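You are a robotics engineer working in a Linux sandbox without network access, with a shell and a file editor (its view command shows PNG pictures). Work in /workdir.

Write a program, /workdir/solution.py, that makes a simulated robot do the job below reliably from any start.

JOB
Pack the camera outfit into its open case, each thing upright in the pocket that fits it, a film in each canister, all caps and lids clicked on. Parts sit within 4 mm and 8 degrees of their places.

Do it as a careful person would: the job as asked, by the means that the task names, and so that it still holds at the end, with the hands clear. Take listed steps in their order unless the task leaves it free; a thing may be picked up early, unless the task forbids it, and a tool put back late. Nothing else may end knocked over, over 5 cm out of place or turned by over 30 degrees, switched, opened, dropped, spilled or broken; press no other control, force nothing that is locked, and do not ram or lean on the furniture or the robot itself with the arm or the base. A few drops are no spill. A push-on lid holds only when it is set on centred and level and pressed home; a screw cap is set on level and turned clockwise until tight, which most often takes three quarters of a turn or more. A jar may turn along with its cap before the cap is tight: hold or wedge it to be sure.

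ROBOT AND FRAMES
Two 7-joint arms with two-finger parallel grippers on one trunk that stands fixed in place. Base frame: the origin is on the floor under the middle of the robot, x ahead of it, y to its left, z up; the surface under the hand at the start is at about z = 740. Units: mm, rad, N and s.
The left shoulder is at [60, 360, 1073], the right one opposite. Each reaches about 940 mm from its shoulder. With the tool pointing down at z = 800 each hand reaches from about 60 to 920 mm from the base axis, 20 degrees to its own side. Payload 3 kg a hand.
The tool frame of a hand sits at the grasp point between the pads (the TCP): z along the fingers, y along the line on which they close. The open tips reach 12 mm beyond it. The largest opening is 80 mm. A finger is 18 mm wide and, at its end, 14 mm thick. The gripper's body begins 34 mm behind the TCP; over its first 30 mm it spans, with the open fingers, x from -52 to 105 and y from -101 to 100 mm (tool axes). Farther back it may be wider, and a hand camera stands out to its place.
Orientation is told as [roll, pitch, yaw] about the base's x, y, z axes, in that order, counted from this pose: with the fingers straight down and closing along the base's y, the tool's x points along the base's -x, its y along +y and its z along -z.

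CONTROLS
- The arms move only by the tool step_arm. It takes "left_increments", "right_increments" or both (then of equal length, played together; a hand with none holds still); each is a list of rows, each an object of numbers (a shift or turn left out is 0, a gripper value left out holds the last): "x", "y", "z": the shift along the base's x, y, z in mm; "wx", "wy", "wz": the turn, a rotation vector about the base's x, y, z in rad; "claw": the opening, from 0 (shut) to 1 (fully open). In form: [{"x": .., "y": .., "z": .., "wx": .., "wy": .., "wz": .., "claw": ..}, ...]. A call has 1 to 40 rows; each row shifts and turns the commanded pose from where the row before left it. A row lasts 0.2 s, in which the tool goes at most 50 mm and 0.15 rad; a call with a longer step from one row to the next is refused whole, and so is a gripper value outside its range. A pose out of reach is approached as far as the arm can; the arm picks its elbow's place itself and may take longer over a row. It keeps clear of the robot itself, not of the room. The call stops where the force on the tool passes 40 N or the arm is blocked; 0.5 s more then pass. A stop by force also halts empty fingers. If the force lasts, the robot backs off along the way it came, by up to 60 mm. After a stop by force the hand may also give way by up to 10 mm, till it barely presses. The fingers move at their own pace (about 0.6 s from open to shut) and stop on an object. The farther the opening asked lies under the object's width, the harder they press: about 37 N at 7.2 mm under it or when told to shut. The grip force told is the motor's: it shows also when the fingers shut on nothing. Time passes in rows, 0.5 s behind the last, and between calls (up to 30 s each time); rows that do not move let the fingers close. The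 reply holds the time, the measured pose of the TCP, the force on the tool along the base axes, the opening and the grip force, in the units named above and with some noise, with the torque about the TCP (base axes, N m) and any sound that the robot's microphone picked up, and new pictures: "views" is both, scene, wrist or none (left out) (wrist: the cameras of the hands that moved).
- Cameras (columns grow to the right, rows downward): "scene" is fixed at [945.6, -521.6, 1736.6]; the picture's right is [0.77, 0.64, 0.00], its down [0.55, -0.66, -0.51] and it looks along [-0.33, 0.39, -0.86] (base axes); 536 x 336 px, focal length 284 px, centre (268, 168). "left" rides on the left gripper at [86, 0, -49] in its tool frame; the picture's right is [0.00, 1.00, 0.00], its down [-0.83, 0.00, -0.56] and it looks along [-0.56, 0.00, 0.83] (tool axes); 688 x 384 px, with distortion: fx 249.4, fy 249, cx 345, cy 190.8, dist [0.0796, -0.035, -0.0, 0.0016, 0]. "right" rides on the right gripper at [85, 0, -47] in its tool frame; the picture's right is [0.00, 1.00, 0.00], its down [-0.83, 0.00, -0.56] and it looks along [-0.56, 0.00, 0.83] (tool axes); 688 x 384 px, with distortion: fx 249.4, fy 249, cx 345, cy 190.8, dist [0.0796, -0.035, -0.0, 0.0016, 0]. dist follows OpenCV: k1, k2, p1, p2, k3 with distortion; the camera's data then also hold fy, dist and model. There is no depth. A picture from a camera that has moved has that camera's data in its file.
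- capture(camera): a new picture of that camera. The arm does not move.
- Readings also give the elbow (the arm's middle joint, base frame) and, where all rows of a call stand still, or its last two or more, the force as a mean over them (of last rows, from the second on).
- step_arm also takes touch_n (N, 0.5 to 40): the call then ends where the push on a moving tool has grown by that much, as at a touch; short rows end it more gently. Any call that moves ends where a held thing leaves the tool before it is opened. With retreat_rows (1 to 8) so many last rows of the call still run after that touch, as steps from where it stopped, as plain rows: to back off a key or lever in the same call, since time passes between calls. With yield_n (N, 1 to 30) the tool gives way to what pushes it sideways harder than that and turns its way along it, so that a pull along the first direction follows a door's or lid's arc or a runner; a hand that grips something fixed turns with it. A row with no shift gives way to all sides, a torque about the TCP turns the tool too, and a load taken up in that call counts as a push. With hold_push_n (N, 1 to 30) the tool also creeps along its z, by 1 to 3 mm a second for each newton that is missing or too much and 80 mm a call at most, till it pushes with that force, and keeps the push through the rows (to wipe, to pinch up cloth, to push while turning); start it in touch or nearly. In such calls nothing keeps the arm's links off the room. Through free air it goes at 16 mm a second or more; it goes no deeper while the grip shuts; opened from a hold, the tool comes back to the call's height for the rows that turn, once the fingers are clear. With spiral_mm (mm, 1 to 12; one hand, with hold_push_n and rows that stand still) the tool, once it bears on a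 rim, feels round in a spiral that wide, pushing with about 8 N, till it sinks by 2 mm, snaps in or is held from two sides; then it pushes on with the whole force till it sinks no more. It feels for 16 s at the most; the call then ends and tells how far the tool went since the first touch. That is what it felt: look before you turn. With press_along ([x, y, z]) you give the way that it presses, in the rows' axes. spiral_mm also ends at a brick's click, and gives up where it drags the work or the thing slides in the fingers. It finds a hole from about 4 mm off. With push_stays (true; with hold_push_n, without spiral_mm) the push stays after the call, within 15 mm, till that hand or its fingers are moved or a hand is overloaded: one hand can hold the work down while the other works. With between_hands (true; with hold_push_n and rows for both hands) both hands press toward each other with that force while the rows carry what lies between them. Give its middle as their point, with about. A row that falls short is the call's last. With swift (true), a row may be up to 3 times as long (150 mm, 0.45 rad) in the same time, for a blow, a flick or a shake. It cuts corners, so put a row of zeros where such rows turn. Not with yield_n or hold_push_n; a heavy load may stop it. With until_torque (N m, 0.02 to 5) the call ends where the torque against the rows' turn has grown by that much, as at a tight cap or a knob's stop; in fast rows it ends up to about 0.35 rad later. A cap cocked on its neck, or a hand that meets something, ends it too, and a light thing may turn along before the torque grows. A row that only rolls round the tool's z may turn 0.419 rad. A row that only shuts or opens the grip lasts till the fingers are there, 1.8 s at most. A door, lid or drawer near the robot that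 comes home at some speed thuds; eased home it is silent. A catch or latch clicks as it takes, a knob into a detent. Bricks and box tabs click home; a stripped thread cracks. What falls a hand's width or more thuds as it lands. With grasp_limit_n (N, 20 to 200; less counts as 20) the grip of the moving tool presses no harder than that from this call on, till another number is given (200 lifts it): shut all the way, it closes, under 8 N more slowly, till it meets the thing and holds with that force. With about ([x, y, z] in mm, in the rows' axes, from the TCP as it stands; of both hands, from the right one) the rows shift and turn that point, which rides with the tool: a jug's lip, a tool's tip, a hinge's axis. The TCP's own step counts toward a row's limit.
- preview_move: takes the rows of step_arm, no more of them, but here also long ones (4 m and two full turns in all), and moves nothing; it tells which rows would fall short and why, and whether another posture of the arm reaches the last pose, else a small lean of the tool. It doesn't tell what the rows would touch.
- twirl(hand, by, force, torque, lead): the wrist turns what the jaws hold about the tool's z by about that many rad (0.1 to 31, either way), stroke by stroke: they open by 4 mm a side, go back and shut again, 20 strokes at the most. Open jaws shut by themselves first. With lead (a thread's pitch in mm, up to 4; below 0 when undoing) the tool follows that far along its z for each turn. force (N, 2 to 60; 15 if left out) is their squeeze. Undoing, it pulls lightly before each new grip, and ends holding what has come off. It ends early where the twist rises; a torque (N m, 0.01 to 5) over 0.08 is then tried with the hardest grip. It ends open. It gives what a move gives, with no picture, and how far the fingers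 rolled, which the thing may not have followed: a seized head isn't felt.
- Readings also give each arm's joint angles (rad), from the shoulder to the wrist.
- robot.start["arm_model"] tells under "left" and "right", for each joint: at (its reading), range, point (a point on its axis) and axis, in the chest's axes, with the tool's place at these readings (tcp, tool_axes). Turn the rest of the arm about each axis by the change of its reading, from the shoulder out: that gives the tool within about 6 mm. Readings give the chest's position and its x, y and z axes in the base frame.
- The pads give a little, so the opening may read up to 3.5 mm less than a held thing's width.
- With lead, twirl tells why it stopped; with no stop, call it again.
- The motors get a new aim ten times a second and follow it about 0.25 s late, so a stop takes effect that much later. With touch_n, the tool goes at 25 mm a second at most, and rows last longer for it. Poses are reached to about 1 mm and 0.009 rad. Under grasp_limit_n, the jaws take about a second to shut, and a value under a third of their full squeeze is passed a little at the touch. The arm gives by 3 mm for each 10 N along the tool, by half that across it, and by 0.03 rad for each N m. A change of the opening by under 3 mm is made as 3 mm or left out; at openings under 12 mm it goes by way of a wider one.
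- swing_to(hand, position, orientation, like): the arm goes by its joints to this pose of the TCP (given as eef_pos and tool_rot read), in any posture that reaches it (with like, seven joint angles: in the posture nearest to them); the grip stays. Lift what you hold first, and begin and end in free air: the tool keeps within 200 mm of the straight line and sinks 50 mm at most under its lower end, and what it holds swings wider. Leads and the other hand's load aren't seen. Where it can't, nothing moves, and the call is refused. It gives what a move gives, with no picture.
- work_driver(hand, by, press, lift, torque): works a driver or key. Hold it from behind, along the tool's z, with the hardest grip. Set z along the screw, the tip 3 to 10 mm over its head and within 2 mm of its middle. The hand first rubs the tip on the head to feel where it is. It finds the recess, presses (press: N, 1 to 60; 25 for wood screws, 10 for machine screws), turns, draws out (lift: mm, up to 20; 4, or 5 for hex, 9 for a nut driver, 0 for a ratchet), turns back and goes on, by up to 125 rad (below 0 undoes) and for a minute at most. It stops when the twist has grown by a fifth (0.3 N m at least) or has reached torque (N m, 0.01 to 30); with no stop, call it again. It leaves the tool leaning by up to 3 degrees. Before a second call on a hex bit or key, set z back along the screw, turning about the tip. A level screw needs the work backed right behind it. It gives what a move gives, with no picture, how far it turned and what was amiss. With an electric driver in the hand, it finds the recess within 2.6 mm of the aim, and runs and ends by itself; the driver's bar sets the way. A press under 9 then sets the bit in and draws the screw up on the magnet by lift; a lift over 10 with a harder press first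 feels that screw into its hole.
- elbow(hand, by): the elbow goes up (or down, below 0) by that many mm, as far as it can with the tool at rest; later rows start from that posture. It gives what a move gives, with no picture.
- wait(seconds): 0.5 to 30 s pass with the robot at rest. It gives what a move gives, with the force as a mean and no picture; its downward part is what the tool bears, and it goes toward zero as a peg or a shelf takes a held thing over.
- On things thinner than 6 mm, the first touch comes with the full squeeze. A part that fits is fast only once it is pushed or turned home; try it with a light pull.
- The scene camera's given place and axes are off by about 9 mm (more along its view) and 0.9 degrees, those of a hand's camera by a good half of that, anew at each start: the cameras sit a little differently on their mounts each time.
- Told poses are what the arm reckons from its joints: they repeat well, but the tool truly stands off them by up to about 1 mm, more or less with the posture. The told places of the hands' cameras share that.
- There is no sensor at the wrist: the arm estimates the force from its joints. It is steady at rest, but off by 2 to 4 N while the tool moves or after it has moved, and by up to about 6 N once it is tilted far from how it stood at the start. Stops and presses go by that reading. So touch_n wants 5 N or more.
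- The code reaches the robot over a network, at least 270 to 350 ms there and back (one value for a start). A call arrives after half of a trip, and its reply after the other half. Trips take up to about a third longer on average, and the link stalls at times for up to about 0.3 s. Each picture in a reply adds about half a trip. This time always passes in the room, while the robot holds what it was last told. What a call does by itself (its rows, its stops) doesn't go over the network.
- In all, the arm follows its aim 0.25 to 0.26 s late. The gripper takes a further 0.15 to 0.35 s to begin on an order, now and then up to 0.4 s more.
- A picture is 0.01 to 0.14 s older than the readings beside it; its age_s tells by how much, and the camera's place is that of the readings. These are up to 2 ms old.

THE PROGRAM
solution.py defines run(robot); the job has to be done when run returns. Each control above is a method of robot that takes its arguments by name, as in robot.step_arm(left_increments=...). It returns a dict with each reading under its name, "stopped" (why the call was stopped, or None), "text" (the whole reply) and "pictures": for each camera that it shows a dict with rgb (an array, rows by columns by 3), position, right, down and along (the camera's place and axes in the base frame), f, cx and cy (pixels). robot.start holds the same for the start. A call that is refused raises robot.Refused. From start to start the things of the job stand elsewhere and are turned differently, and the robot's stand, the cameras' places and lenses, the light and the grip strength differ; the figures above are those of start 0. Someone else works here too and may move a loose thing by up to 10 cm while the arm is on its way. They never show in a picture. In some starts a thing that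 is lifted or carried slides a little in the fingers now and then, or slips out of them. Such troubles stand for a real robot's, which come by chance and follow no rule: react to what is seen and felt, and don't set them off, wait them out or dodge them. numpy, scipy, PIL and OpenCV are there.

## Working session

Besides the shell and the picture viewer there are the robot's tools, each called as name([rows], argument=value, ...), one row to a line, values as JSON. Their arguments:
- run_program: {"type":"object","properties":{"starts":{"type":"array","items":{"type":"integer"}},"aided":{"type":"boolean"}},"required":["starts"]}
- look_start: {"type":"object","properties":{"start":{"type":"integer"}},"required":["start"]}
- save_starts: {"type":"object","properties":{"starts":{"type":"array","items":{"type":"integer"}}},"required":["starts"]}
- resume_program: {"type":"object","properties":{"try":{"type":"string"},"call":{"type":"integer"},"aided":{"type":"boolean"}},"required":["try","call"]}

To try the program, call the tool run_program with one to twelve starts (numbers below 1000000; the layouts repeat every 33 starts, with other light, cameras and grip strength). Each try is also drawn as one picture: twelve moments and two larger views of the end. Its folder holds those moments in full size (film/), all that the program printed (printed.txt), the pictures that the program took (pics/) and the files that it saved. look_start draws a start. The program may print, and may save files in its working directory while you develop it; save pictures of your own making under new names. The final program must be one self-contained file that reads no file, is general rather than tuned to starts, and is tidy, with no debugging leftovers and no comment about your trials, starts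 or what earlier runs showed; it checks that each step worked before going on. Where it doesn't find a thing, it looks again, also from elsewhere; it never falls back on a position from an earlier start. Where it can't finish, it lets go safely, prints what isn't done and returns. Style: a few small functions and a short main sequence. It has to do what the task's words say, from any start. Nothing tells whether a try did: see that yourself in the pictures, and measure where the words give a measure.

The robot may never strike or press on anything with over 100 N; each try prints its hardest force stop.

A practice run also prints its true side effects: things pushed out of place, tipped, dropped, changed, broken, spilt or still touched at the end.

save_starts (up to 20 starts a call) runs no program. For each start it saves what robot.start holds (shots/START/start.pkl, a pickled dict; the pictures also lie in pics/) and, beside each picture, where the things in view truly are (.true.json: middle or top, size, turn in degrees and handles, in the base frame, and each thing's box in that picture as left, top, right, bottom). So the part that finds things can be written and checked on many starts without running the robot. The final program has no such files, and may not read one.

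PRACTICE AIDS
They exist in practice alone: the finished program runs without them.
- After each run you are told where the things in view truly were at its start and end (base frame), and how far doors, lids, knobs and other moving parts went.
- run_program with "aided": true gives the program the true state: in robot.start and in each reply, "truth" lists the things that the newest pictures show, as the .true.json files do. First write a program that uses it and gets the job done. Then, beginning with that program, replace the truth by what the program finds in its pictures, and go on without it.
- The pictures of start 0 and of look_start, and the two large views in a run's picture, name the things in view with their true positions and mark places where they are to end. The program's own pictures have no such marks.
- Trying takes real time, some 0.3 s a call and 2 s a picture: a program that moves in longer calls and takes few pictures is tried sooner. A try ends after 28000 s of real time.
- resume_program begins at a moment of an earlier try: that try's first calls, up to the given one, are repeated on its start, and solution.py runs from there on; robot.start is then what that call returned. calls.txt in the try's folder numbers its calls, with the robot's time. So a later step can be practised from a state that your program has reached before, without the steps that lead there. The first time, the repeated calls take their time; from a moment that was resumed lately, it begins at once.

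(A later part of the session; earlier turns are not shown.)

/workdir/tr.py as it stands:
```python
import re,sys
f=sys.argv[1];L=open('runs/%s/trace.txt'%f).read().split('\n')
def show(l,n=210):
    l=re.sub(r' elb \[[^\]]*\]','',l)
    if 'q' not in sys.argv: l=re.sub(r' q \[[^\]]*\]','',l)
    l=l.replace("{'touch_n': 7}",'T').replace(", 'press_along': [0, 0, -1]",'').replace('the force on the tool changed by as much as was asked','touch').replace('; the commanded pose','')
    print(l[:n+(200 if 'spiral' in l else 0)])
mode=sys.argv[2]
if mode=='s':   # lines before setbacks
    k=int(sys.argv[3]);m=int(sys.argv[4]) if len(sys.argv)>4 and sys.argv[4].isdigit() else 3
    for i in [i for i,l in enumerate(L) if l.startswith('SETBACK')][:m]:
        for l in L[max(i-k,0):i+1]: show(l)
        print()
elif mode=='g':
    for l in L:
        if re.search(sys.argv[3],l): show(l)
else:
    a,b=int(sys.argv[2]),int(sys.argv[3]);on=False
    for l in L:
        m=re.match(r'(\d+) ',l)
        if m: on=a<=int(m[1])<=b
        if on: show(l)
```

run_program(starts=[30,100,101,103,106,107,108,114,115,131], aided=true)

```text
start 30: the program ran to its end; ended at 1236 s after 647 calls; force stops 0; side effects: none; picture: runs/022_start30/film.png
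truly, at the start (base frame, mm): film camera middle [725.0, 371.0, 783.0], turned 77.0 degrees; light meter middle [426.0, 288.0, 776.0], turned -92.0 degrees; flash unit middle [668.0, 501.0, 781.0], turned 128.0 degrees; short lens middle [624.0, 386.0, 762.0], turned -49.0 degrees; medium lens middle [491.0, 470.0, 770.0], turned 95.0 degrees; long lens middle [916.0, 266.0, 784.0], turned -24.0 degrees; film canister middle [758.0, -279.0, 766.0], turned 150.0 degrees; film roll middle [636.0, -324.0, 763.0], turned -97.0 degrees; film canister middle [792.0, -206.0, 766.0], turned 148.0 degrees; film roll middle [736.0, -469.0, 763.0], turned 75.0 degrees; film canister middle [702.0, -133.0, 766.0], turned 82.0 degrees; film roll middle [652.0, -235.0, 763.0], turned 88.0 degrees; small lens cap middle [758.0, -374.0, 746.0], turned 135.0 degrees; medium lens cap middle [588.0, -164.0, 746.0], turned 20.0 degrees; large lens cap middle [451.0, -343.0, 746.0], turned -170.0 degrees; canister lid middle [440.0, -146.0, 745.0], turned 124.0 degrees
truly, at the end (base frame, mm): film camera middle [700.0, 171.0, 795.0], turned -90.0 degrees; light meter middle [608.0, 223.0, 788.0], turned -90.0 degrees; flash unit middle [607.0, 164.0, 793.0], turned 90.0 degrees; short lens middle [609.0, -52.0, 774.0], turned -61.0 degrees; medium lens middle [701.0, -40.0, 782.0], turned 52.0 degrees; long lens middle [699.0, 49.0, 796.0], turned 53.0 degrees; film canister middle [609.0, 2.0, 778.0], turned 173.0 degrees; small lens cap middle [609.0, -52.0, 794.0], turned 168.0 degrees; medium lens cap middle [701.0, -40.0, 810.0], turned 10.0 degrees; large lens cap middle [699.0, 49.0, 838.0], turned -161.0 degrees; canister lid middle [607.0, 51.0, 804.0], turned 137.0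 degrees; canister lid middle [609.0, 2.0, 804.0], turned 41.0 degrees; canister lid middle [608.0, 102.0, 804.0], turned -145.0 degrees
setback: the medium lens slipped
all packed

start 100: the program ran to its end; ended at 978 s after 526 calls; force stops 0; side effects: none; picture: runs/022_start100/film.png
truly, at the start (base frame, mm): film camera middle [635.0, 498.0, 783.0], turned 129.0 degrees; light meter middle [756.0, 599.0, 776.0], turned -151.0 degrees; flash unit middle [848.0, 404.0, 781.0], turned -25.0 degrees; short lens middle [704.0, 376.0, 762.0], turned -83.0 degrees; medium lens middle [438.0, 209.0, 770.0], turned -173.0 degrees; long lens middle [934.0, 460.0, 784.0], turned -140.0 degrees; film canister middle [530.0, -259.0, 766.0], turned 153.0 degrees; film roll middle [805.0, -262.0, 763.0], turned -141.0 degrees; film canister middle [694.0, -342.0, 766.0], turned -174.0 degrees; film roll middle [834.0, -198.0, 763.0], turned -169.0 degrees; film canister middle [753.0, -391.0, 766.0], turned 146.0 degrees; film roll middle [541.0, -67.0, 763.0], turned -165.0 degrees; small lens cap middle [587.0, -174.0, 746.0], turned 68.0 degrees; medium lens cap middle [444.0, -349.0, 746.0], turned -78.0 degrees; large lens cap middle [443.0, -258.0, 746.0], turned -119.0 degrees; canister lid middle [895.0, -141.0, 745.0], turned -86.0 degrees
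truly, at the end (base frame, mm): film camera middle [752.0, 223.0, 795.0], turned -90.0 degrees; light meter middle [659.0, 275.0, 788.0], turned 90.0 degrees; flash unit middle [659.0, 215.0, 793.0], turned 90.0 degrees; short lens middle [660.0, -1.0, 774.0], turned -117.0 degrees; medium lens middle [752.0, 9.0, 782.0], turned -173.0 degrees; long lens middle [752.0, 99.0, 796.0], turned -116.0 degrees; film canister middle [659.0, 53.0, 778.0], turned -169.0 degrees; small lens cap middle [660.0, -1.0, 794.0], turned 79.0 degrees; medium lens cap middle [752.0, 9.0, 810.0], turned -68.0 degrees; large lens cap middle [752.0, 99.0, 838.0], turned -73.0 degrees; canister lid middle [658.0, 152.0, 804.0], turned -174.0 degrees; canister lid middle [660.0, 103.0, 804.0], turned -124.0 degrees; canister lid middle [659.0, 53.0, 804.0], turned -144.0 degrees
setback: the camera did not go home
all packed

start 101: the program ran to its end; ended at 1102 s after 600 calls; force stops 0; side effects: none; picture: runs/022_start101/film.png
truly, at the start (base frame, mm): film camera middle [613.0, 488.0, 783.0], turned -164.0 degrees; light meter middle [863.0, 574.0, 776.0], turned 43.0 degrees; flash unit middle [910.0, 374.0, 781.0], turned -78.0 degrees; short lens middle [408.0, 178.0, 762.0], turned -115.0 degrees; medium lens middle [531.0, 395.0, 770.0], turned -158.0 degrees; long lens middle [721.0, 357.0, 784.0], turned -2.0 degrees; film canister middle [703.0, -232.0, 766.0], turned 18.0 degrees; film roll middle [903.0, -202.0, 763.0], turned -84.0 degrees; film canister middle [721.0, -322.0, 766.0], turned 32.0 degrees; film roll middle [828.0, -251.0, 763.0], turned 64.0 degrees; film canister middle [585.0, -146.0, 766.0], turned -157.0 degrees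; film roll middle [619.0, -339.0, 763.0], turned 130.0 degrees; small lens cap middle [859.0, -328.0, 746.0], turned -60.0 degrees; medium lens cap middle [897.0, -102.0, 746.0], turned -111.0 degrees; large lens cap middle [595.0, -456.0, 746.0], turned -65.0 degrees; canister lid middle [436.0, -223.0, 745.0], turned -61.0 degrees
truly, at the end (base frame, mm): film camera middle [700.0, 173.0, 795.0], turned -90.0 degrees; light meter middle [609.0, 226.0, 788.0], turned 90.0 degrees; flash unit middle [608.0, 165.0, 793.0], turned -90.0 degrees; short lens middle [608.0, -50.0, 774.0], turned -117.0 degrees; medium lens middle [700.0, -40.0, 782.0], turned 156.0 degrees; long lens middle [700.0, 50.0, 796.0], turned -14.0 degrees; film canister middle [606.0, 3.0, 778.0], turned 58.0 degrees; small lens cap middle [608.0, -50.0, 794.0], turned -108.0 degrees; medium lens cap middle [700.0, -40.0, 810.0], turned 158.0 degrees; large lens cap middle [700.0, 50.0, 838.0], turned -42.0 degrees; canister lid middle [608.0, 54.0, 804.0], turned -35.0 degrees; canister lid middle [608.0, 104.0, 804.0], turned 20.0 degrees; canister lid middle [606.0, 3.0, 804.0], turned -37.0 degrees
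setback: the canister is not where it was
all packed

start 103: the program ran to its end; ended at 1001 s after 545 calls; force stops 0; side effects: none; picture: runs/022_start103/film.png
truly, at the start (base frame, mm): film camera middle [619.0, 430.0, 783.0], turned -70.0 degrees; light meter middle [832.0, 305.0, 776.0], turned -14.0 degrees; flash unit middle [429.0, 356.0, 781.0], turned -86.0 degrees; short lens middle [671.0, 568.0, 762.0], turned 130.0 degrees; medium lens middle [747.0, 462.0, 770.0], turned 142.0 degrees; long lens middle [749.0, 332.0, 784.0], turned -144.0 degrees; film canister middle [591.0, -184.0, 766.0], turned 50.0 degrees; film roll middle [370.0, -212.0, 763.0], turned -69.0 degrees; film canister middle [667.0, -453.0, 766.0], turned -132.0 degrees; film roll middle [709.0, -211.0, 763.0], turned 42.0 degrees; film canister middle [657.0, -154.0, 766.0], turned -87.0 degrees; film roll middle [389.0, -309.0, 763.0], turned -39.0 degrees; small lens cap middle [734.0, -411.0, 746.0], turned 89.0 degrees; medium lens cap middle [477.0, -281.0, 746.0], turned -31.0 degrees; large lens cap middle [369.0, -108.0, 746.0], turned -14.0 degrees; canister lid middle [849.0, -241.0, 745.0], turned 69.0 degrees
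truly, at the end (base frame, mm): film camera middle [702.0, 173.0, 795.0], turned -90.0 degrees; light meter middle [609.0, 226.0, 788.0], turned -90.0 degrees; flash unit middle [610.0, 166.0, 793.0], turned -90.0 degrees; short lens middle [609.0, -52.0, 774.0], turned 81.0 degrees; medium lens middle [702.0, -41.0, 782.0], turned 116.0 degrees; long lens middle [701.0, 50.0, 796.0], turned -157.0 degrees; film canister middle [610.0, 53.0, 778.0], turned 67.0 degrees; film canister middle [610.0, 4.0, 778.0], turned -100.0 degrees; film canister middle [609.0, 103.0, 778.0], turned -61.0 degrees; small lens cap middle [609.0, -52.0, 794.0], turned 120.0 degrees; medium lens cap middle [702.0, -41.0, 810.0], turned -43.0 degrees; large lens cap middle [701.0, 50.0, 838.0], turned -39.0 degrees; canister lid middle [609.0, 103.0, 804.0], turned 100.0 degrees; canister lid middle [610.0, 53.0, 804.0], turned 47.0 degrees; canister lid middle [610.0, 4.0, 804.0], turned -137.0 degrees
setback: the film is not where it was
setback: the film slid in the fingers
setback: the canister lid slipped
all packed

start 106: the program ran to its end; ended at 1541 s after 780 calls; force stops 1, the hardest at 40 N; side effects: none; picture: runs/022_start106/film.png
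truly, at the start (base frame, mm): film camera middle [670.0, 494.0, 783.0], turned 89.0 degrees; light meter middle [802.0, 334.0, 776.0], turned -169.0 degrees; flash unit middle [782.0, 540.0, 781.0], turned -158.0 degrees; short lens middle [719.0, 311.0, 762.0], turned -85.0 degrees; medium lens middle [440.0, 461.0, 770.0], turned 120.0 degrees; film canister middle [431.0, 62.0, 766.0], turned -1.0 degrees; film roll middle [913.0, -306.0, 763.0], turned -71.0 degrees; film canister middle [595.0, -420.0, 766.0], turned -105.0 degrees; film roll middle [877.0, -48.0, 763.0], turned 93.0 degrees; film canister middle [540.0, -186.0, 766.0], turned -104.0 degrees; film roll middle [753.0, -320.0, 763.0], turned 91.0 degrees; small lens cap middle [503.0, -263.0, 746.0], turned -90.0 degrees; medium lens cap middle [533.0, -343.0, 746.0], turned -163.0 degrees; large lens cap middle [629.0, -332.0, 746.0], turned 119.0 degrees; canister lid middle [852.0, -318.0, 745.0], turned -104.0 degrees; canister lid middle [844.0, -142.0, 745.0], turned -130.0 degrees
truly, at the end (base frame, mm): film camera middle [670.0, 494.0, 783.0], turned 89.0 degrees; flash unit middle [782.0, 540.0, 781.0], turned -158.0 degrees; short lens middle [605.0, -51.0, 774.0], turned -113.0 degrees; medium lens middle [699.0, -41.0, 782.0], turned 87.0 degrees; long lens middle [648.0, -2.0, 813.0], turned 177.0 degrees; film canister middle [605.0, 52.0, 778.0], turned 18.0 degrees; film canister middle [604.0, 3.0, 780.0], turned -75.0 degrees; film canister middle [607.0, 103.0, 778.0], turned -73.0 degrees; small lens cap middle [605.0, -51.0, 794.0], turned -63.0 degrees; medium lens cap middle [699.0, -41.0, 810.0], turned -160.0 degrees; large lens cap middle [776.0, -154.0,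 746.0], turned 146.0 degrees; canister lid middle [601.0, 4.0, 806.0], turned -82.0 degrees; canister lid middle [607.0, 103.0, 804.0], turned -129.0 degrees; canister lid middle [605.0, 52.0, 804.0], turned 50.0 degrees
setback: the canister lid did not go home
setback: the large lens cap did not go home
setback: the packed long lens is not where it was
setback: the packed long lens is not where it was
setback: the packed long lens is not where it was
setback: the packed long lens is not where it was
setback: the packed long lens is not where it was
setback: the packed long lens is not where it was
setback: the packed long lens is not where it was
not packed: large lens cap, camera, flash unit, light meter

start 107: the program ran to its end; ended at 1081 s after 584 calls; force stops 0; side effects: none; picture: runs/022_start107/film.png
truly, at the start (base frame, mm): film camera middle [778.0, 515.0, 783.0], turned -98.0 degrees; light meter middle [403.0, 406.0, 776.0], turned 165.0 degrees; flash unit middle [532.0, 328.0, 781.0], turned 145.0 degrees; short lens middle [596.0, 516.0, 762.0], turned -102.0 degrees; medium lens middle [609.0, 412.0, 770.0], turned -30.0 degrees; long lens middle [779.0, 385.0, 784.0], turned 28.0 degrees; film canister middle [647.0, -275.0, 766.0], turned -20.0 degrees; film roll middle [587.0, -260.0, 763.0], turned -54.0 degrees; film canister middle [666.0, -454.0, 766.0], turned -59.0 degrees; film roll middle [420.0, -14.0, 763.0], turned -171.0 degrees; film canister middle [766.0, -288.0, 766.0], turned 43.0 degrees; film roll middle [844.0, -326.0, 763.0], turned 73.0 degrees; small lens cap middle [461.0, -177.0, 746.0], turned -89.0 degrees; medium lens cap middle [758.0, -186.0, 746.0], turned -109.0 degrees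; large lens cap middle [473.0, -80.0, 746.0], turned -14.0 degrees; canister lid middle [566.0, -372.0, 745.0], turned -38.0 degrees
truly, at the end (base frame, mm): film camera middle [702.0, 173.0, 795.0], turned -90.0 degrees; light meter middle [609.0, 225.0, 788.0], turned 90.0 degrees; flash unit middle [610.0, 166.0, 793.0], turned 90.0 degrees; short lens middle [610.0, -50.0, 774.0], turned -147.0 degrees; medium lens middle [701.0, -39.0, 782.0], turned -63.0 degrees; long lens middle [702.0, 48.0, 796.0], turned 7.0 degrees; film canister middle [610.0, 4.0, 778.0], turned -22.0 degrees; small lens cap middle [610.0, -50.0, 794.0], turned -89.0 degrees; medium lens cap middle [701.0, -39.0, 810.0], turned -120.0 degrees; large lens cap middle [702.0, 48.0, 838.0], turned -24.0 degrees; canister lid middle [610.0, 52.0, 804.0], turned -13.0 degrees; canister lid middle [608.0, 103.0, 804.0], turned 173.0 degrees; canister lid middle [610.0, 4.0, 804.0], turned 7.0 degrees
setback: the canister slipped
setback: the canister lid did not go home
setback: the canister lid is not where it was
setback: the light meter slipped
all packed

start 108: the program ran to its end; ended at 193 s after 81 calls; force stops 0; side effects: none; picture: runs/022_start108/film.png
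truly, at the start (base frame, mm): film camera middle [616.0, 346.0, 783.0], turned -170.0 degrees; light meter middle [595.0, 565.0, 776.0], turned -66.0 degrees; flash unit middle [844.0, 473.0, 781.0], turned 132.0 degrees; short lens middle [899.0, 338.0, 762.0], turned 89.0 degrees; medium lens middle [807.0, 321.0, 770.0], turned -163.0 degrees; long lens middle [709.0, 566.0, 784.0], turned 104.0 degrees; film canister middle [805.0, -144.0, 766.0], turned -110.0 degrees; film roll middle [659.0, -133.0, 763.0], turned 120.0 degrees; film canister middle [875.0, -121.0, 766.0], turned -141.0 degrees; film roll middle [704.0, -221.0, 763.0], turned 26.0 degrees; film canister middle [785.0, -317.0, 766.0], turned 161.0 degrees; film roll middle [761.0, -400.0, 763.0], turned 128.0 degrees; small lens cap middle [528.0, -363.0, 746.0], turned -15.0 degrees; medium lens cap middle [588.0, -261.0, 746.0], turned -141.0 degrees; large lens cap middle [393.0, -367.0, 746.0], turned 97.0 degrees; canister lid middle [450.0, 25.0, 745.0], turned 135.0 degrees
truly, at the end (base frame, mm): film camera middle [616.0, 346.0, 783.0], turned -170.0 degrees; light meter middle [595.0, 565.0, 776.0], turned -66.0 degrees; flash unit middle [844.0, 473.0, 781.0], turned 132.0 degrees; short lens middle [899.0, 338.0, 762.0], turned 89.0 degrees; medium lens middle [807.0, 321.0, 770.0], turned -163.0 degrees; long lens middle [709.0, 566.0, 784.0], turned 104.0 degrees; film canister middle [805.0, -144.0, 766.0], turned -110.0 degrees; film roll middle [659.0, -133.0, 763.0], turned 120.0 degrees; film canister middle [875.0, -121.0, 766.0], turned -141.0 degrees; film roll middle [704.0, -221.0, 763.0], turned 26.0 degrees; film canister middle [785.0, -317.0, 766.0],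 turned 161.0 degrees; film roll middle [761.0, -400.0, 763.0], turned 128.0 degrees; small lens cap middle [528.0, -363.0, 746.0], turned -15.0 degrees; medium lens cap middle [588.0, -261.0, 746.0], turned -141.0 degrees; large lens cap middle [393.0, -367.0, 746.0], turned 97.0 degrees; canister lid middle [423.0, -15.0, 745.0], turned 94.0 degrees
setback: the canister lid slipped
setback: the left hand has no way to [ 470.  150. 1025.]
setback: the left hand has no way to [ 470.  150. 1025.]
setback: the left hand has no way to [ 470.  150. 1025.]
setback: the left hand has no way to [ 470.  150. 1025.]
setback: the left hand has no way to [ 470.  150. 1025.]
setback: the left hand has no way to [ 470.  150. 1025.]
setback: the left hand has no way to [ 470.  150. 1025.]
not packed: canister, film, canister lid, canister, film, canister lid, canister, film, canister lid, short lens, small lens cap, medium lens, medium lens cap, long lens, large lens cap, camera, flash unit, light meter

start 114: the program ran to its end; ended at 1757 s after 894 calls; force stops 0; side effects: none; picture: runs/022_start114/film.png
truly, at the start (base frame, mm): film camera middle [677.0, 305.0, 783.0], turned 57.0 degrees; light meter middle [892.0, 60.0, 776.0], turned -67.0 degrees; flash unit middle [562.0, 229.0, 781.0], turned -180.0 degrees; short lens middle [452.0, 306.0, 762.0], turned -76.0 degrees; medium lens middle [410.0, 207.0, 770.0], turned -3.0 degrees; long lens middle [828.0, 366.0, 784.0], turned 43.0 degrees; film canister middle [783.0, -251.0, 766.0], turned 49.0 degrees; film roll middle [655.0, -487.0, 763.0], turned 170.0 degrees; film canister middle [952.0, -311.0, 766.0], turned -31.0 degrees; film roll middle [907.0, -126.0, 763.0],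 turned 51.0 degrees; film canister middle [701.0, -359.0, 766.0], turned -61.0 degrees; film roll middle [878.0, -178.0, 763.0], turned 146.0 degrees; small lens cap middle [573.0, -498.0, 746.0], turned 46.0 degrees; medium lens cap middle [465.0, -219.0, 746.0], turned -145.0 degrees; large lens cap middle [424.0, -383.0, 746.0], turned 6.0 degrees; canister lid middle [693.0, -282.0, 745.0], turned -3.0 degrees
truly, at the end (base frame, mm): film camera middle [698.0, 72.0, 795.0], turned -90.0 degrees; light meter middle [606.0, 124.0, 788.0], turned -90.0 degrees; flash unit middle [606.0, 63.0, 793.0], turned -90.0 degrees; short lens middle [605.0, -152.0, 774.0], turned -100.0 degrees; medium lens middle [697.0, -143.0, 782.0], turned -138.0 degrees; long lens middle [696.0, -52.0, 796.0], turned 16.0 degrees; film canister middle [605.0, -48.0, 778.0], turned -105.0 degrees; film canister middle [605.0, -100.0, 778.0], turned -36.0 degrees; small lens cap middle [605.0, -152.0, 794.0], turned 91.0 degrees; medium lens cap middle [697.0, -143.0, 810.0], turned -156.0 degrees; large lens cap middle [696.0, -52.0, 838.0], turned 28.0 degrees; canister lid middle [605.0, 1.0, 804.0], turned 2.0 degrees; canister lid middle [605.0, -100.0, 804.0], turned 11.0 degrees; canister lid middle [605.0, -48.0, 804.0], turned -39.0 degrees
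setback: the film slipped
setback: the canister slipped
setback: the film slipped
setback: the film slipped
all packed

start 115: the program ran to its end; ended at 1381 s after 735 calls; force stops 0; side effects: none; picture: runs/022_start115/film.png
truly, at the start (base frame, mm): film camera middle [864.0, 333.0, 783.0], turned 41.0 degrees; light meter middle [644.0, 420.0, 776.0], turned 143.0 degrees; flash unit middle [512.0, 344.0, 781.0], turned -108.0 degrees; short lens middle [564.0, 423.0, 762.0], turned -159.0 degrees; medium lens middle [646.0, 315.0, 770.0], turned 93.0 degrees; long lens middle [765.0, 540.0, 784.0], turned 81.0 degrees; film canister middle [919.0, -151.0, 766.0], turned -21.0 degrees; film roll middle [481.0, -62.0, 763.0], turned 86.0 degrees; film canister middle [671.0, -172.0, 766.0], turned 0.0 degrees; film roll middle [823.0, -105.0, 763.0], turned -21.0 degrees; film canister middle [768.0, -262.0, 766.0], turned 105.0 degrees; film roll middle [659.0, -312.0, 763.0], turned 140.0 degrees; small lens cap middle [665.0, -381.0, 746.0], turned 26.0 degrees; medium lens cap middle [428.0, -342.0, 746.0], turned -177.0 degrees; large lens cap middle [557.0, -196.0, 746.0], turned -10.0 degrees; canister lid middle [859.0, -356.0, 745.0], turned 142.0 degrees
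truly, at the end (base frame, mm): film camera middle [696.0, 172.0, 795.0], turned -90.0 degrees; light meter middle [606.0, 225.0, 788.0], turned 90.0 degrees; flash unit middle [606.0, 165.0, 793.0], turned -90.0 degrees; short lens middle [605.0, -50.0, 774.0], turned 168.0 degrees; medium lens middle [697.0, -40.0, 782.0], turned 70.0 degrees; long lens middle [696.0, 50.0, 796.0], turned 44.0 degrees; film canister middle [605.0, 3.0, 778.0], turned -121.0 degrees; small lens cap middle [605.0, -50.0, 794.0], turned 61.0 degrees; medium lens cap middle [697.0, -40.0, 810.0], turned -177.0 degrees; large lens cap middle [696.0, 50.0, 838.0], turned -12.0 degrees; canister lid middle [605.0, 102.0, 804.0], turned 108.0 degrees; canister lid middle [604.0, 53.0, 804.0], turned -91.0 degrees; canister lid middle [605.0, 3.0, 804.0], turned 69.0 degrees
setback: the canister lid did not go home
setback: the canister lid did not go home
all packed

start 131: the program ran to its end; ended at 1117 s after 587 calls; force stops 0; side effects: none; picture: runs/022_start131/film.png
truly, at the start (base frame, mm): film camera middle [671.0, 252.0, 783.0], turned -89.0 degrees; light meter middle [463.0, 231.0, 776.0], turned -12.0 degrees; flash unit middle [520.0, 390.0, 781.0], turned 99.0 degrees; short lens middle [780.0, 237.0, 762.0], turned 144.0 degrees; medium lens middle [669.0, 407.0, 770.0], turned -44.0 degrees; long lens middle [931.0, 255.0, 784.0], turned -111.0 degrees; film canister middle [836.0, -245.0, 766.0], turned -106.0 degrees; film roll middle [644.0, -402.0, 763.0], turned -50.0 degrees; film canister middle [468.0, -314.0, 766.0], turned -141.0 degrees; film roll middle [812.0, -348.0, 763.0], turned 163.0 degrees; film canister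 middle [870.0, -447.0, 766.0], turned -131.0 degrees; film roll middle [744.0, -379.0, 763.0], turned -30.0 degrees; small lens cap middle [680.0, -478.0, 746.0], turned -87.0 degrees; medium lens cap middle [530.0, -240.0, 746.0], turned 176.0 degrees; large lens cap middle [637.0, -320.0, 746.0], turned 41.0 degrees; canister lid middle [729.0, -246.0, 745.0], turned -91.0 degrees
truly, at the end (base frame, mm): film camera middle [800.0, 72.0, 795.0], turned -90.0 degrees; light meter middle [708.0, 125.0, 788.0], turned -90.0 degrees; flash unit middle [708.0, 64.0, 793.0], turned 90.0 degrees; short lens middle [709.0, -151.0, 774.0], turned 111.0 degrees; medium lens middle [799.0, -140.0, 782.0], turned 175.0 degrees; long lens middle [800.0, -52.0, 796.0], turned 7.0 degrees; film canister middle [708.0, -49.0, 778.0], turned -83.0 degrees; film canister middle [709.0, -98.0, 778.0], turned -116.0 degrees; film canister middle [709.0, 3.0, 778.0], turned 173.0 degrees; small lens cap middle [709.0, -151.0, 794.0], turned -52.0 degrees; medium lens cap middle [799.0, -140.0, 810.0], turned 160.0 degrees; large lens cap middle [800.0, -52.0, 838.0], turned 57.0 degrees; canister lid middle [708.0, -49.0, 804.0], turned -98.0 degrees; canister lid middle [709.0, 3.0, 804.0], turned 116.0 degrees; canister lid middle [709.0, -98.0, 804.0], turned 118.0 degrees
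all packed
```

```bash
cd /workdir; python tr.py 022_start108 s 4 2 | cut -c1-170; grep -n "PACK long lens" runs/022_start106/trace.txt; awk '/PACK long lens/{f=1} f{print} /SETBACK the packed/{exit}' runs/022_start106/trace.txt | sed -E 's/ q \[.*elb \[[^]]*\]//; s/, .press_along.: \[0, 0, -1\]//' | cut -c1-330
```

```text
75 172.5 l 1 {'hand': 'left', 'by': 200}  [450.3, 23.5, 793.9] [-0.002, 0.0, -0.599] F [0.9, -0.1, -1.4] w 37.6  
76 175.5 l 11   [421.8, -15.5, 792.1] [0.0, 0.002, -1.398] F [3.9, 0.0, -2.0] w 37.6  
77 177.6 l 14 T  [421.5, -16.2, 765.4] [0.0, 0.002, -1.405] F [0.3, -0.8, -1.6] w 27.5 stopped in row 8 (left hand): the held thing left the tool is now the measured one 
78 178.6 l 1  claw [421.6, -16.2, 765.3] [0.0, 0.002, -1.405] F [0.1, -1.2, -1.8] w 0.0  
SETBACK the canister lid slipped

76 175.5 l 11   [421.8, -15.5, 792.1] [0.0, 0.002, -1.398] F [3.9, 0.0, -2.0] w 37.6  
77 177.6 l 14 T  [421.5, -16.2, 765.4] [0.0, 0.002, -1.405] F [0.3, -0.8, -1.6] w 27.5 stopped in row 8 (left hand): the held thing left the tool is now the measured one 
78 178.6 l 1  claw [421.6, -16.2, 765.3] [0.0, 0.002, -1.405] F [0.1, -1.2, -1.8] w 0.0  
SETBACK the canister lid slipped
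SETBACK the left hand has no way to [ 470.  150. 1025.]

744:PACK long lens [803. 445.] left [68.  0.  0.  0.] 6.0 6.0
PACK long lens [803. 445.] left [68.  0.  0.  0.] 6.0 6.0
585 1182.2 r 6   [620.4, -279.4, 870.0] [0.0, -0.005, 0.0] F [1.3, 0.7, 1.2] w 61.2  
586 1185.7 r 9   [490.0, -589.6, 1030.2] [-0.004, -0.003, 0.002] F [1.3, 0.1, 0.6] w 61.2  
587 1187.9 l 1  claw [490.3, 590.7, 1029.4] [0.002, -0.002, 0.004] F [1.3, -1.3, 0.6] w 74.4  
588 1191.3 l 9   [803.7, 446.8, 848.4] [0.004, -0.004, -0.398] F [1.0, -0.8, -0.1] w 74.4  
589 capture left log 139 hover:long lens
seen [-0.019 -0.027  0.     0.     0.     0.   ] 0.82
590 1193.7 l 1   [803.3, 445.1, 848.0] [0.004, -0.002, -0.398] F [0.9, -0.2, 0.3] w 74.4  
591 1196.8 l 11 {'touch_n': 7}  [803.4, 444.9, 808.1] [0.004, -0.002, -0.398] F [0.8, -0.4, 1.8] w 74.4  
592 1198.8 l 1  claw [803.5, 444.7, 808.3] [0.005, -0.004, -0.398] F [1.7, -0.2, 1.7] w 57.6  
593 1200.4 l 4   [803.1, 444.6, 847.4] [0.002, 0.003, -0.398] F [-0.7, -2.6, -3.0] w 57.6  
594 capture left log 140 lifted:long lens
held [ 0.297 -0.616  0.002  0.     0.    -0.   ] 0.72
595 1203.7 l 7   [719.7, 359.0, 869.6] [0.003, 0.005, -0.396] F [1.2, 0.6, -1.8] w 57.6  
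596 1205.0 l 1 {'hand': 'left', 'by': 200}  [719.8, 359.2, 869.9] [0.002, 0.004, -0.398] F [0.0, 0.1, -2.4] w 57.6  
597 1209.1 l 16   [652.5, 48.4, 905.0] [0.001, 0.003, -0.813] F [1.6, -0.9, -3.1] w 57.6  
598 capture left log 141 seat:long lens
599 1211.3 l 4   [697.8, 49.0, 860.4] [0.0, 0.002, -0.813] F [0.6, -0.3, -1.3] w 57.6  
600 capture left log 142 seat:long lens
track [-0.511 -0.332  0.     0.     0.     0.008] 59 62
601 1213.5 l 1   [697.5, 48.8, 857.2] [0.0, 0.002, -0.804] F [0.8, 0.0, -1.7] w 57.6  
settled [-0.154  0.176 37.375  0.     0.002 -0.   ]
602 1216.7 l 11 {'touch_n': 7}  [698.0, 48.8, 820.0] [0.002, 0.002, -0.804] F [1.8, -0.7, -2.3] w 57.6 stopped in row 11 (left hand): the force on the tool changed by as much as was asked; the commanded pose now l 
lowered [ 0.346  0.176  0.175  0.002  0.002 -0.   ]
seated True [ 0.346  0.176  0.175  0.002  0.002 -0.   ]
603 1218.0 l 1  claw [698.2, 48.7, 820.3] [0.002, 0.002, -0.804] F [1.6, -0.5, 0.5] w 67.5  
604 1219.6 l 4   [697.1, 48.1, 859.5] [0.002, 0.004, -0.804] F [1.4, -0.6, 0.7] w 67.5  
605 capture left log 143 after:long lens
PACK large lens cap [ 630. -332.] right [14.5  0.   0.   0. ] 6.0 4.5
606 1223.9 l 8   [520.0, 358.0, 870.3] [-0.003, -0.005, -0.005] F [1.7, -0.3, 1.4] w 67.5  
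607 1226.8 l 7   [490.3, 590.8, 1030.2] [-0.001, -0.005, 0.002] F [0.1, -2.1, 0.9] w 67.5  
608 1229.0 r 1  claw [490.1, -590.9, 1030.4] [-0.004, -0.003, 0.002] F [0.7, 0.1, 0.5] w 74.1  
609 1231.7 r 9   [629.3, -332.2, 793.7] [-0.002, 0.002, 0.602] F [1.2, 0.1, 2.0] w 74.1  
610 capture right log 144 hover:large lens cap
seen [-0.937 -0.253  0.     0.     0.     0.   ] 0.65
611 1233.5 r 1   [627.9, -332.2, 794.2] [-0.002, -0.002, 0.6] F [1.5, 0.4, 0.5] w 74.1  
612 1236.4 r 10 {'touch_n': 7}  [628.3, -332.6, 754.3] [-0.002, -0.002, 0.6] F [1.9, -0.7, 2.0] w 74.1  
613 1238.5 r 1  claw [628.1, -332.6, 754.1] [0.0, -0.002, 0.6] F [2.0, -0.4, 1.9] w 57.0  
614 1240.4 r 5   [628.0, -332.3, 793.9] [0.0, 0.0, 0.602] F [1.2, 0.0, -0.5] w 57.0  
615 capture right log 145 lifted:large lens cap
held [-0.489 -0.474  0.     0.     0.     0.   ] 0.59
616 1246.3 r 21   [653.8, 47.3, 930.7] [0.002, -0.002, 0.796] F [1.7, -1.8, 0.8] w 57.0  
617 capture right log 146 seat:large lens cap
618 1248.6 r 4   [698.4, 47.0, 885.5] [0.003, -0.002, 0.796] F [1.3, 0.7, 1.5] w 57.0  
619 capture right log 147 seat:large lens cap
base [ 0.05 -0.35  0.    0.    0.    0.  ] 55 71
620 1251.1 r 4   [698.3, 47.4, 859.5] [0.002, -0.002, 0.796] F [0.7, 0.3, 0.9] w 57.0  
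621 1252.1 r 1   [698.3, 47.5, 859.9] [0.002, -0.002, 0.796] F [0.7, 0.2, 0.9] w 57.0  
622 1253.1 r 1   [697.4, 48.7, 858.7] [0.002, -0.004, 0.798] F [1.1, -0.6, 0.3] w 57.0  
623 1254.2 r 1   [697.7, 48.4, 857.9] [-0.004, 0.005, 0.797] F [0.7, -0.1, 1.3] w 57.0  
624 1255.2 r 1   [698.1, 48.4, 858.1] [-0.003, 0.005, 0.796] F [0.9, -0.1, 0.5] w 57.0  
settled [ 0.166  0.164 12.475 -0.003  0.005 -0.   ]
625 1257.0 r 4 {'touch_n': 7}  [698.6, 48.9, 850.8] [-0.003, 0.003, 0.796] F [0.8, 0.4, 1.4] w 57.0 stopped in row 4 (right hand): the force on the tool changed by as much as was asked; the commanded pose now l 
lowered [ 0.666  0.664  5.175 -0.003  0.003 -0.   ]
626 1259.7 r 12 {'hold_push_n': 30}  [699.6, 50.1, 844.6] [0.0, -0.02, 0.796] F [0.2, -0.8, 4.3] w 56.7 stopped in row 9 (right hand): the force on the tool passed its limit at 40 N (the readings are from after the ['stops so far: 1, the hardest at 40 N']
627 1268.9 r 12 {'hold_push_n': 30, 'spiral_mm': 3}  [699.4, 48.7, 844.2] [0.007, -0.023, 0.831] F [1.3, -0.8, 2.3] w 56.7 stopped in row 12 (right hand): it sank and bears again, or is held from two sides; the commanded pose is now  ['the right tool went since the first touch: [-0.3, -1.9, -0.3]', 'stops so far: 1, the hardest 
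seated False [ 1.466  0.464 -1.425  0.007 -0.023  0.035]
SETBACK the large lens cap did not go home
628 1270.8 r 5   [698.0, 47.5, 885.6] [-0.007, 0.002, 0.793] F [1.7, -0.4, -3.8] w 56.7  ['stops so far: 1, the hardest at 40 N']
629 1274.1 r 10   [619.9, -115.8, 869.1] [0.002, 0.0, 1.19] F [1.5, 0.1, 0.7] w 56.4  ['stops so far: 1, the hardest at 40 N']
630 1277.0 r 10   [779.8, -155.7, 793.6] [0.002, 0.0, 1.19] F [0.4, 1.6, 1.5] w 56.4  ['stops so far: 1, the hardest at 40 N']
631 1280.4 r 14 {'touch_n': 7}  [780.4, -156.3, 752.5] [0.0, 0.0, 1.19] F [1.9, -0.3, 0.6] w 56.4 stopped in row 13 (right hand): the force on the tool changed by as much as was asked; the commanded pose now  ['stops so far: 1, the hardest at 40 N']
632 1281.8 r 1  claw [780.4, -156.3, 752.5] [0.002, 0.0, 1.19] F [1.8, 0.0, 0.9] w 72.6  ['stops so far: 1, the hardest at 40 N']
633 1283.7 r 5   [780.0, -156.4, 792.9] [0.0, 0.0, 1.199] F [1.0, -0.1, -0.1] w 72.6  ['stops so far: 1, the hardest at 40 N']
634 capture right log 148 set:large lens cap
stands [-0.556 -0.655  0.     0.     0.     0.   ] 0.68
PACK large lens cap [ 779. -157.] right [14.5  0.   0.   0. ] 6.0 4.5
635 1286.3 r 1  claw [780.1, -156.3, 793.0] [0.0, 0.0, 1.199] F [1.1, -0.1, 0.2] w 72.6  ['stops so far: 1, the hardest at 40 N']
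636 1287.4 r 1   [779.9, -157.1, 794.6] [0.0, 0.0, 1.19] F [1.3, 0.7, 0.1] w 72.6  ['stops so far: 1, the hardest at 40 N']
637 capture right log 149 hover:large lens cap
seen [ 0.044 -0.205  0.     0.     0.     0.   ] 0.65
638 1289.1 r 1   [779.9, -157.1, 794.6] [0.0, 0.0, 1.19] F [1.3, 0.7, 0.1] w 72.6  ['stops so far: 1, the hardest at 40 N']
639 1292.1 r 11 {'touch_n': 7}  [779.4, -157.1, 755.6] [0.0, 0.0, 1.19] F [1.2, -0.7, 1.6] w 72.6  ['stops so far: 1, the hardest at 40 N']
640 1294.0 r 1  claw [779.3, -157.1, 755.5] [0.0, 0.0, 1.19] F [1.1, -0.8, 1.5] w 56.4  ['stops so far: 1, the hardest at 40 N']
641 1295.7 r 4   [779.0, -157.1, 794.5] [0.0, 0.0, 1.19] F [1.5, 0.0, -0.2] w 56.4  ['stops so far: 1, the hardest at 40 N']
642 capture right log 150 lifted:large lens cap
held [-0.33   0.029  0.     0.     0.     0.   ] 0.67
643 1298.4 r 4   [729.6, -157.2, 839.6] [0.0, 0.0, 1.19] F [1.0, -0.5, -0.3] w 56.4  ['stops so far: 1, the hardest at 40 N']
644 1301.1 r 9   [619.9, -27.6, 869.8] [0.0, 0.0, 0.799] F [2.4, 0.5, 0.6] w 56.4  ['stops so far: 1, the hardest at 40 N']
645 1303.1 r 6   [651.9, 48.9, 931.5] [0.0, 0.002, 0.801] F [0.8, -0.1, 1.5] w 56.4  ['stops so far: 1, the hardest at 40 N']
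646 capture right log 151 seat:large lens cap
647 1305.3 r 4   [697.4, 48.8, 887.4] [0.002, 0.0, 0.801] F [0.1, 0.4, 1.2] w 56.4  ['stops so far: 1, the hardest at 40 N']
648 capture right log 152 seat:large lens cap
base [-5.5  -3.71  0.    0.    0.    0.  ] 12 84
SETBACK the packed long lens is not where it was
```

```bash
cd /workdir; python tr.py 022_start100 s 14 1 | cut -c1-400; for r in 106 115; do python tr.py 022_start$r s 8 2 | cut -c1-380 | head -20; done;  python tr.py 022_start107 s 8 3 | cut -c1-380 | tail -20
```

```text
held [ 0.148 -0.419 -0.001  0.     0.     0.02 ] 0.44
438 819.1 l 31   [704.6, 216.7, 894.0] [-0.002, 0.002, 1.564] F [0.9, 0.2, -3.9] w 45.6  
439 capture left log 113 seat:camera
440 821.4 l 4   [750.0, 216.5, 848.4] [-0.002, 0.002, 1.571] F [-1.2, -1.0, -2.9] w 45.6  
441 capture left log 114 seat:camera
track [ 0.613 -0.332  0.     0.     0.     0.   ] 79 79
442 823.5 l 1   [749.5, 216.5, 845.6] [-0.002, 0.002, 1.573] F [-0.6, -0.6, -2.1] w 45.6  
443 824.5 l 1   [750.7, 214.3, 844.5] [-0.002, 0.002, 1.573] F [-0.6, 0.1, -3.7] w 45.6  
444 825.6 l 1   [750.7, 214.4, 844.5] [-0.002, 0.002, 1.573] F [-0.6, 0.2, -3.7] w 45.6  
settled [ 0.145 -0.335 36.78  -0.002  0.002  0.002]
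445 827.2 l 10 T  [750.9, 214.9, 838.6] [-0.002, -0.005, 1.566] F [0.7, -0.4, 0.2] w 45.6 stopped in row 4 (left hand): touch now li 
lowered [ 0.345  0.165 30.88  -0.002 -0.005 -0.005]
446 832.2 l 12 {'hold_push_n': 10, 'spiral_mm': 5}  [750.3, 214.4, 811.7] [0.024, -0.016, 1.576] F [0.9, 0.3, -3.8] w 45.6 stopped in row 12 (left hand): it sank and bears again, or is held from two sides is now t ['the left tool went since the first touch: [-0.7, -0.6, -27.0]']
seated False [-0.255 -0.335  3.98   0.024 -0.016  0.005]
SETBACK the camera did not go home

375 752.7 r 1   [606.5, 54.1, 826.4] [0.0, 0.009, 1.206] F [1.6, 0.0, 0.5] w 37.8  
376 753.8 r 1   [607.4, 53.7, 826.6] [-0.005, 0.0, 1.199] F [0.9, 0.8, -0.1] w 37.8  
settled [ 0.237 -0.272 12.575 -0.005  0.    -0.004]
377 755.4 r 4 T  [607.3, 54.1, 819.9] [-0.005, 0.002, 1.199] F [0.4, 0.5, 1.6] w 37.8 stopped in row 4 (right hand): touch now l 
lowered [ 0.137  0.128  5.875 -0.005  0.002 -0.004]
378 758.6 r 12 {'hold_push_n': 30}  [609.8, 56.9, 814.4] [-0.01, -0.014, 1.201] F [-3.3, -1.6, 28.8] w 38.1  
379 775.7 r 12 {'hold_push_n': 30, 'spiral_mm': 3}  [607.0, 54.2, 812.8] [-0.016, -0.019, 1.23] F [1.6, 2.0, 8.4] w 37.8  ['the right tool went since the first touch: [-3.0, -2.8, -1.7]']
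seated False [-0.163  0.228 -1.225 -0.016 -0.019  0.027]
SETBACK the canister lid did not go home

623 1254.2 r 1   [697.7, 48.4, 857.9] [-0.004, 0.005, 0.797] F [0.7, -0.1, 1.3] w 57.0  
624 1255.2 r 1   [698.1, 48.4, 858.1] [-0.003, 0.005, 0.796] F [0.9, -0.1, 0.5] w 57.0  
settled [ 0.166  0.164 12.475 -0.003  0.005 -0.   ]
625 1257.0 r 4 T  [698.6, 48.9, 850.8] [-0.003, 0.003, 0.796] F [0.8, 0.4, 1.4] w 57.0 stopped in row 4 (right hand): touch now l 
lowered [ 0.666  0.664  5.175 -0.003  0.003 -0.   ]
626 1259.7 r 12 {'hold_push_n': 30}  [699.6, 50.1, 844.6] [0.0, -0.02, 0.796] F [0.2, -0.8, 4.3] w 56.7 stopped in row 9 (right hand): the force on the tool passed its limit at 40 N (the readings are from after
627 1268.9 r 12 {'hold_push_n': 30, 'spiral_mm': 3}  [699.4, 48.7, 844.2] [0.007, -0.023, 0.831] F [1.3, -0.8, 2.3] w 56.7 stopped in row 12 (right hand): it sank and bears again, or is held from two sides is now  ['the right tool went since the first touch: [-0.3, -1.9, -0.3]', 'stops so far: 1, the hardest at 40 N']
seated False [ 1.466  0.464 -1.425  0.007 -0.023  0.035]
SETBACK the large lens cap did not go home

402 768.9 r 1   [602.3, 52.2, 825.8] [-0.002, 0.002, 1.201] F [0.4, 1.3, 0.2] w 37.8  
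403 769.9 r 1   [603.0, 52.7, 824.4] [-0.005, -0.005, 1.192] F [-2.0, -0.1, 0.5] w 37.8  
settled [ 0.163  0.548 12.072 -0.005 -0.005 -0.007]
404 771.6 r 4 T  [602.9, 53.1, 818.3] [-0.005, -0.005, 1.192] F [-0.7, 0.1, -1.0] w 37.4 stopped in row 4 (right hand): touch now l 
lowered [ 0.063  0.948  5.972 -0.005 -0.005 -0.007]
405 774.8 r 12 {'hold_push_n': 30}  [605.9, 55.2, 814.0] [-0.014, -0.021, 1.192] F [-4.5, -0.2, 29.5] w 37.4  
406 791.8 r 12 {'hold_push_n': 30, 'spiral_mm': 3}  [605.8, 53.9, 811.7] [0.021, 0.005, 1.218] F [-0.8, 0.2, 4.4] w 37.4  ['the right tool went since the first touch: [-0.3, -1.5, -2.2]']
seated False [ 2.963  1.748 -0.628  0.021  0.005  0.019]
SETBACK the canister lid did not go home

428 831.1 l 4   [603.8, 54.2, 831.1] [-0.002, 0.002, -1.005] F [0.7, -1.4, 2.5] w 37.8  
429 832.1 l 1   [604.6, 54.8, 830.2] [-0.002, 0.002, -1.005] F [0.0, -0.7, 3.0] w 37.8  
settled [-0.279  0.032 15.172 -0.002  0.002 -0.004]
430 834.1 l 5 T  [605.4, 54.0, 821.0] [-0.002, 0.002, -1.005] F [1.2, 0.3, 1.5] w 37.4 stopped in row 5 (left hand): touch now li 
lowered [ 0.521 -0.768  5.972 -0.002  0.002 -0.004]
431 837.4 l 12 {'hold_push_n': 30}  [607.2, 52.2, 816.7] [0.007, -0.016, -1.0] F [-4.6, 0.2, 29.9] w 37.8  
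432 854.4 l 12 {'hold_push_n': 30, 'spiral_mm': 3}  [606.7, 52.5, 816.2] [0.028, 0.0, -1.034] F [1.5, 0.2, 15.5] w 37.8  ['the left tool went since the first touch: [-0.5, 0.3, -0.4]']
seated False [ 1.821 -2.268  1.172  0.028  0.    -0.033]
SETBACK the canister lid did not go home

214 401.5 r 1   [609.5, 53.7, 825.7] [0.0, 0.002, 1.188] F [1.0, -1.9, 1.7] w 37.8  
215 402.6 r 1   [609.5, 53.9, 825.8] [0.0, 0.0, 1.197] F [1.1, -2.2, 1.7] w 37.8  
settled [ 0.188  0.012 11.915  0.     0.     0.001]
216 404.2 r 4 T  [609.3, 54.0, 820.0] [0.0, 0.002, 1.197] F [0.3, -1.2, 1.3] w 37.8 stopped in row 4 (right hand): touch now l 
lowered [-0.012  0.112  6.115  0.     0.002  0.001]
217 407.5 r 12 {'hold_push_n': 30}  [610.8, 55.3, 816.4] [-0.004, -0.009, 1.196] F [-7.0, -7.3, 31.0] w 37.8  
218 424.5 r 12 {'hold_push_n': 30, 'spiral_mm': 3}  [608.8, 52.0, 814.5] [-0.021, -0.01, 1.267] F [1.5, 0.2, 8.9] w 38.0  ['the right tool went since the first touch: [-1.9, -3.4, -1.7]']
seated False [-0.512 -1.888  0.615 -0.021 -0.01   0.071]
SETBACK the canister lid did not go home

stands [-0.645  0.318  0.     0.     0.     0.   ] 0.8
PACK canister lid [467.  60.] left [14.5  0.   0.   0. ] 6.0 6.0
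226 441.4 r 10   [520.0, -370.9, 870.1] [0.006, 0.003, -0.002] F [0.8, 0.6, 2.7] w 54.0  
227 444.4 r 7   [490.9, -589.4, 1029.9] [0.002, 0.004, 0.0] F [1.2, -1.0, 1.0] w 54.0  
228 445.8 l 1  claw [491.2, 588.3, 1028.8] [-0.002, -0.001, -0.001] F [-0.3, 0.9, 0.6] w 55.0  
229 449.4 l 13   [466.4, 58.4, 793.3] [-0.002, 0.003, -0.398] F [1.2, 0.2, 0.5] w 55.0  
230 capture left log 72 hover:canister lid
seen [0. 0. 0. 0. 0. 0.] 0.0
SETBACK the canister lid is not where it was
```

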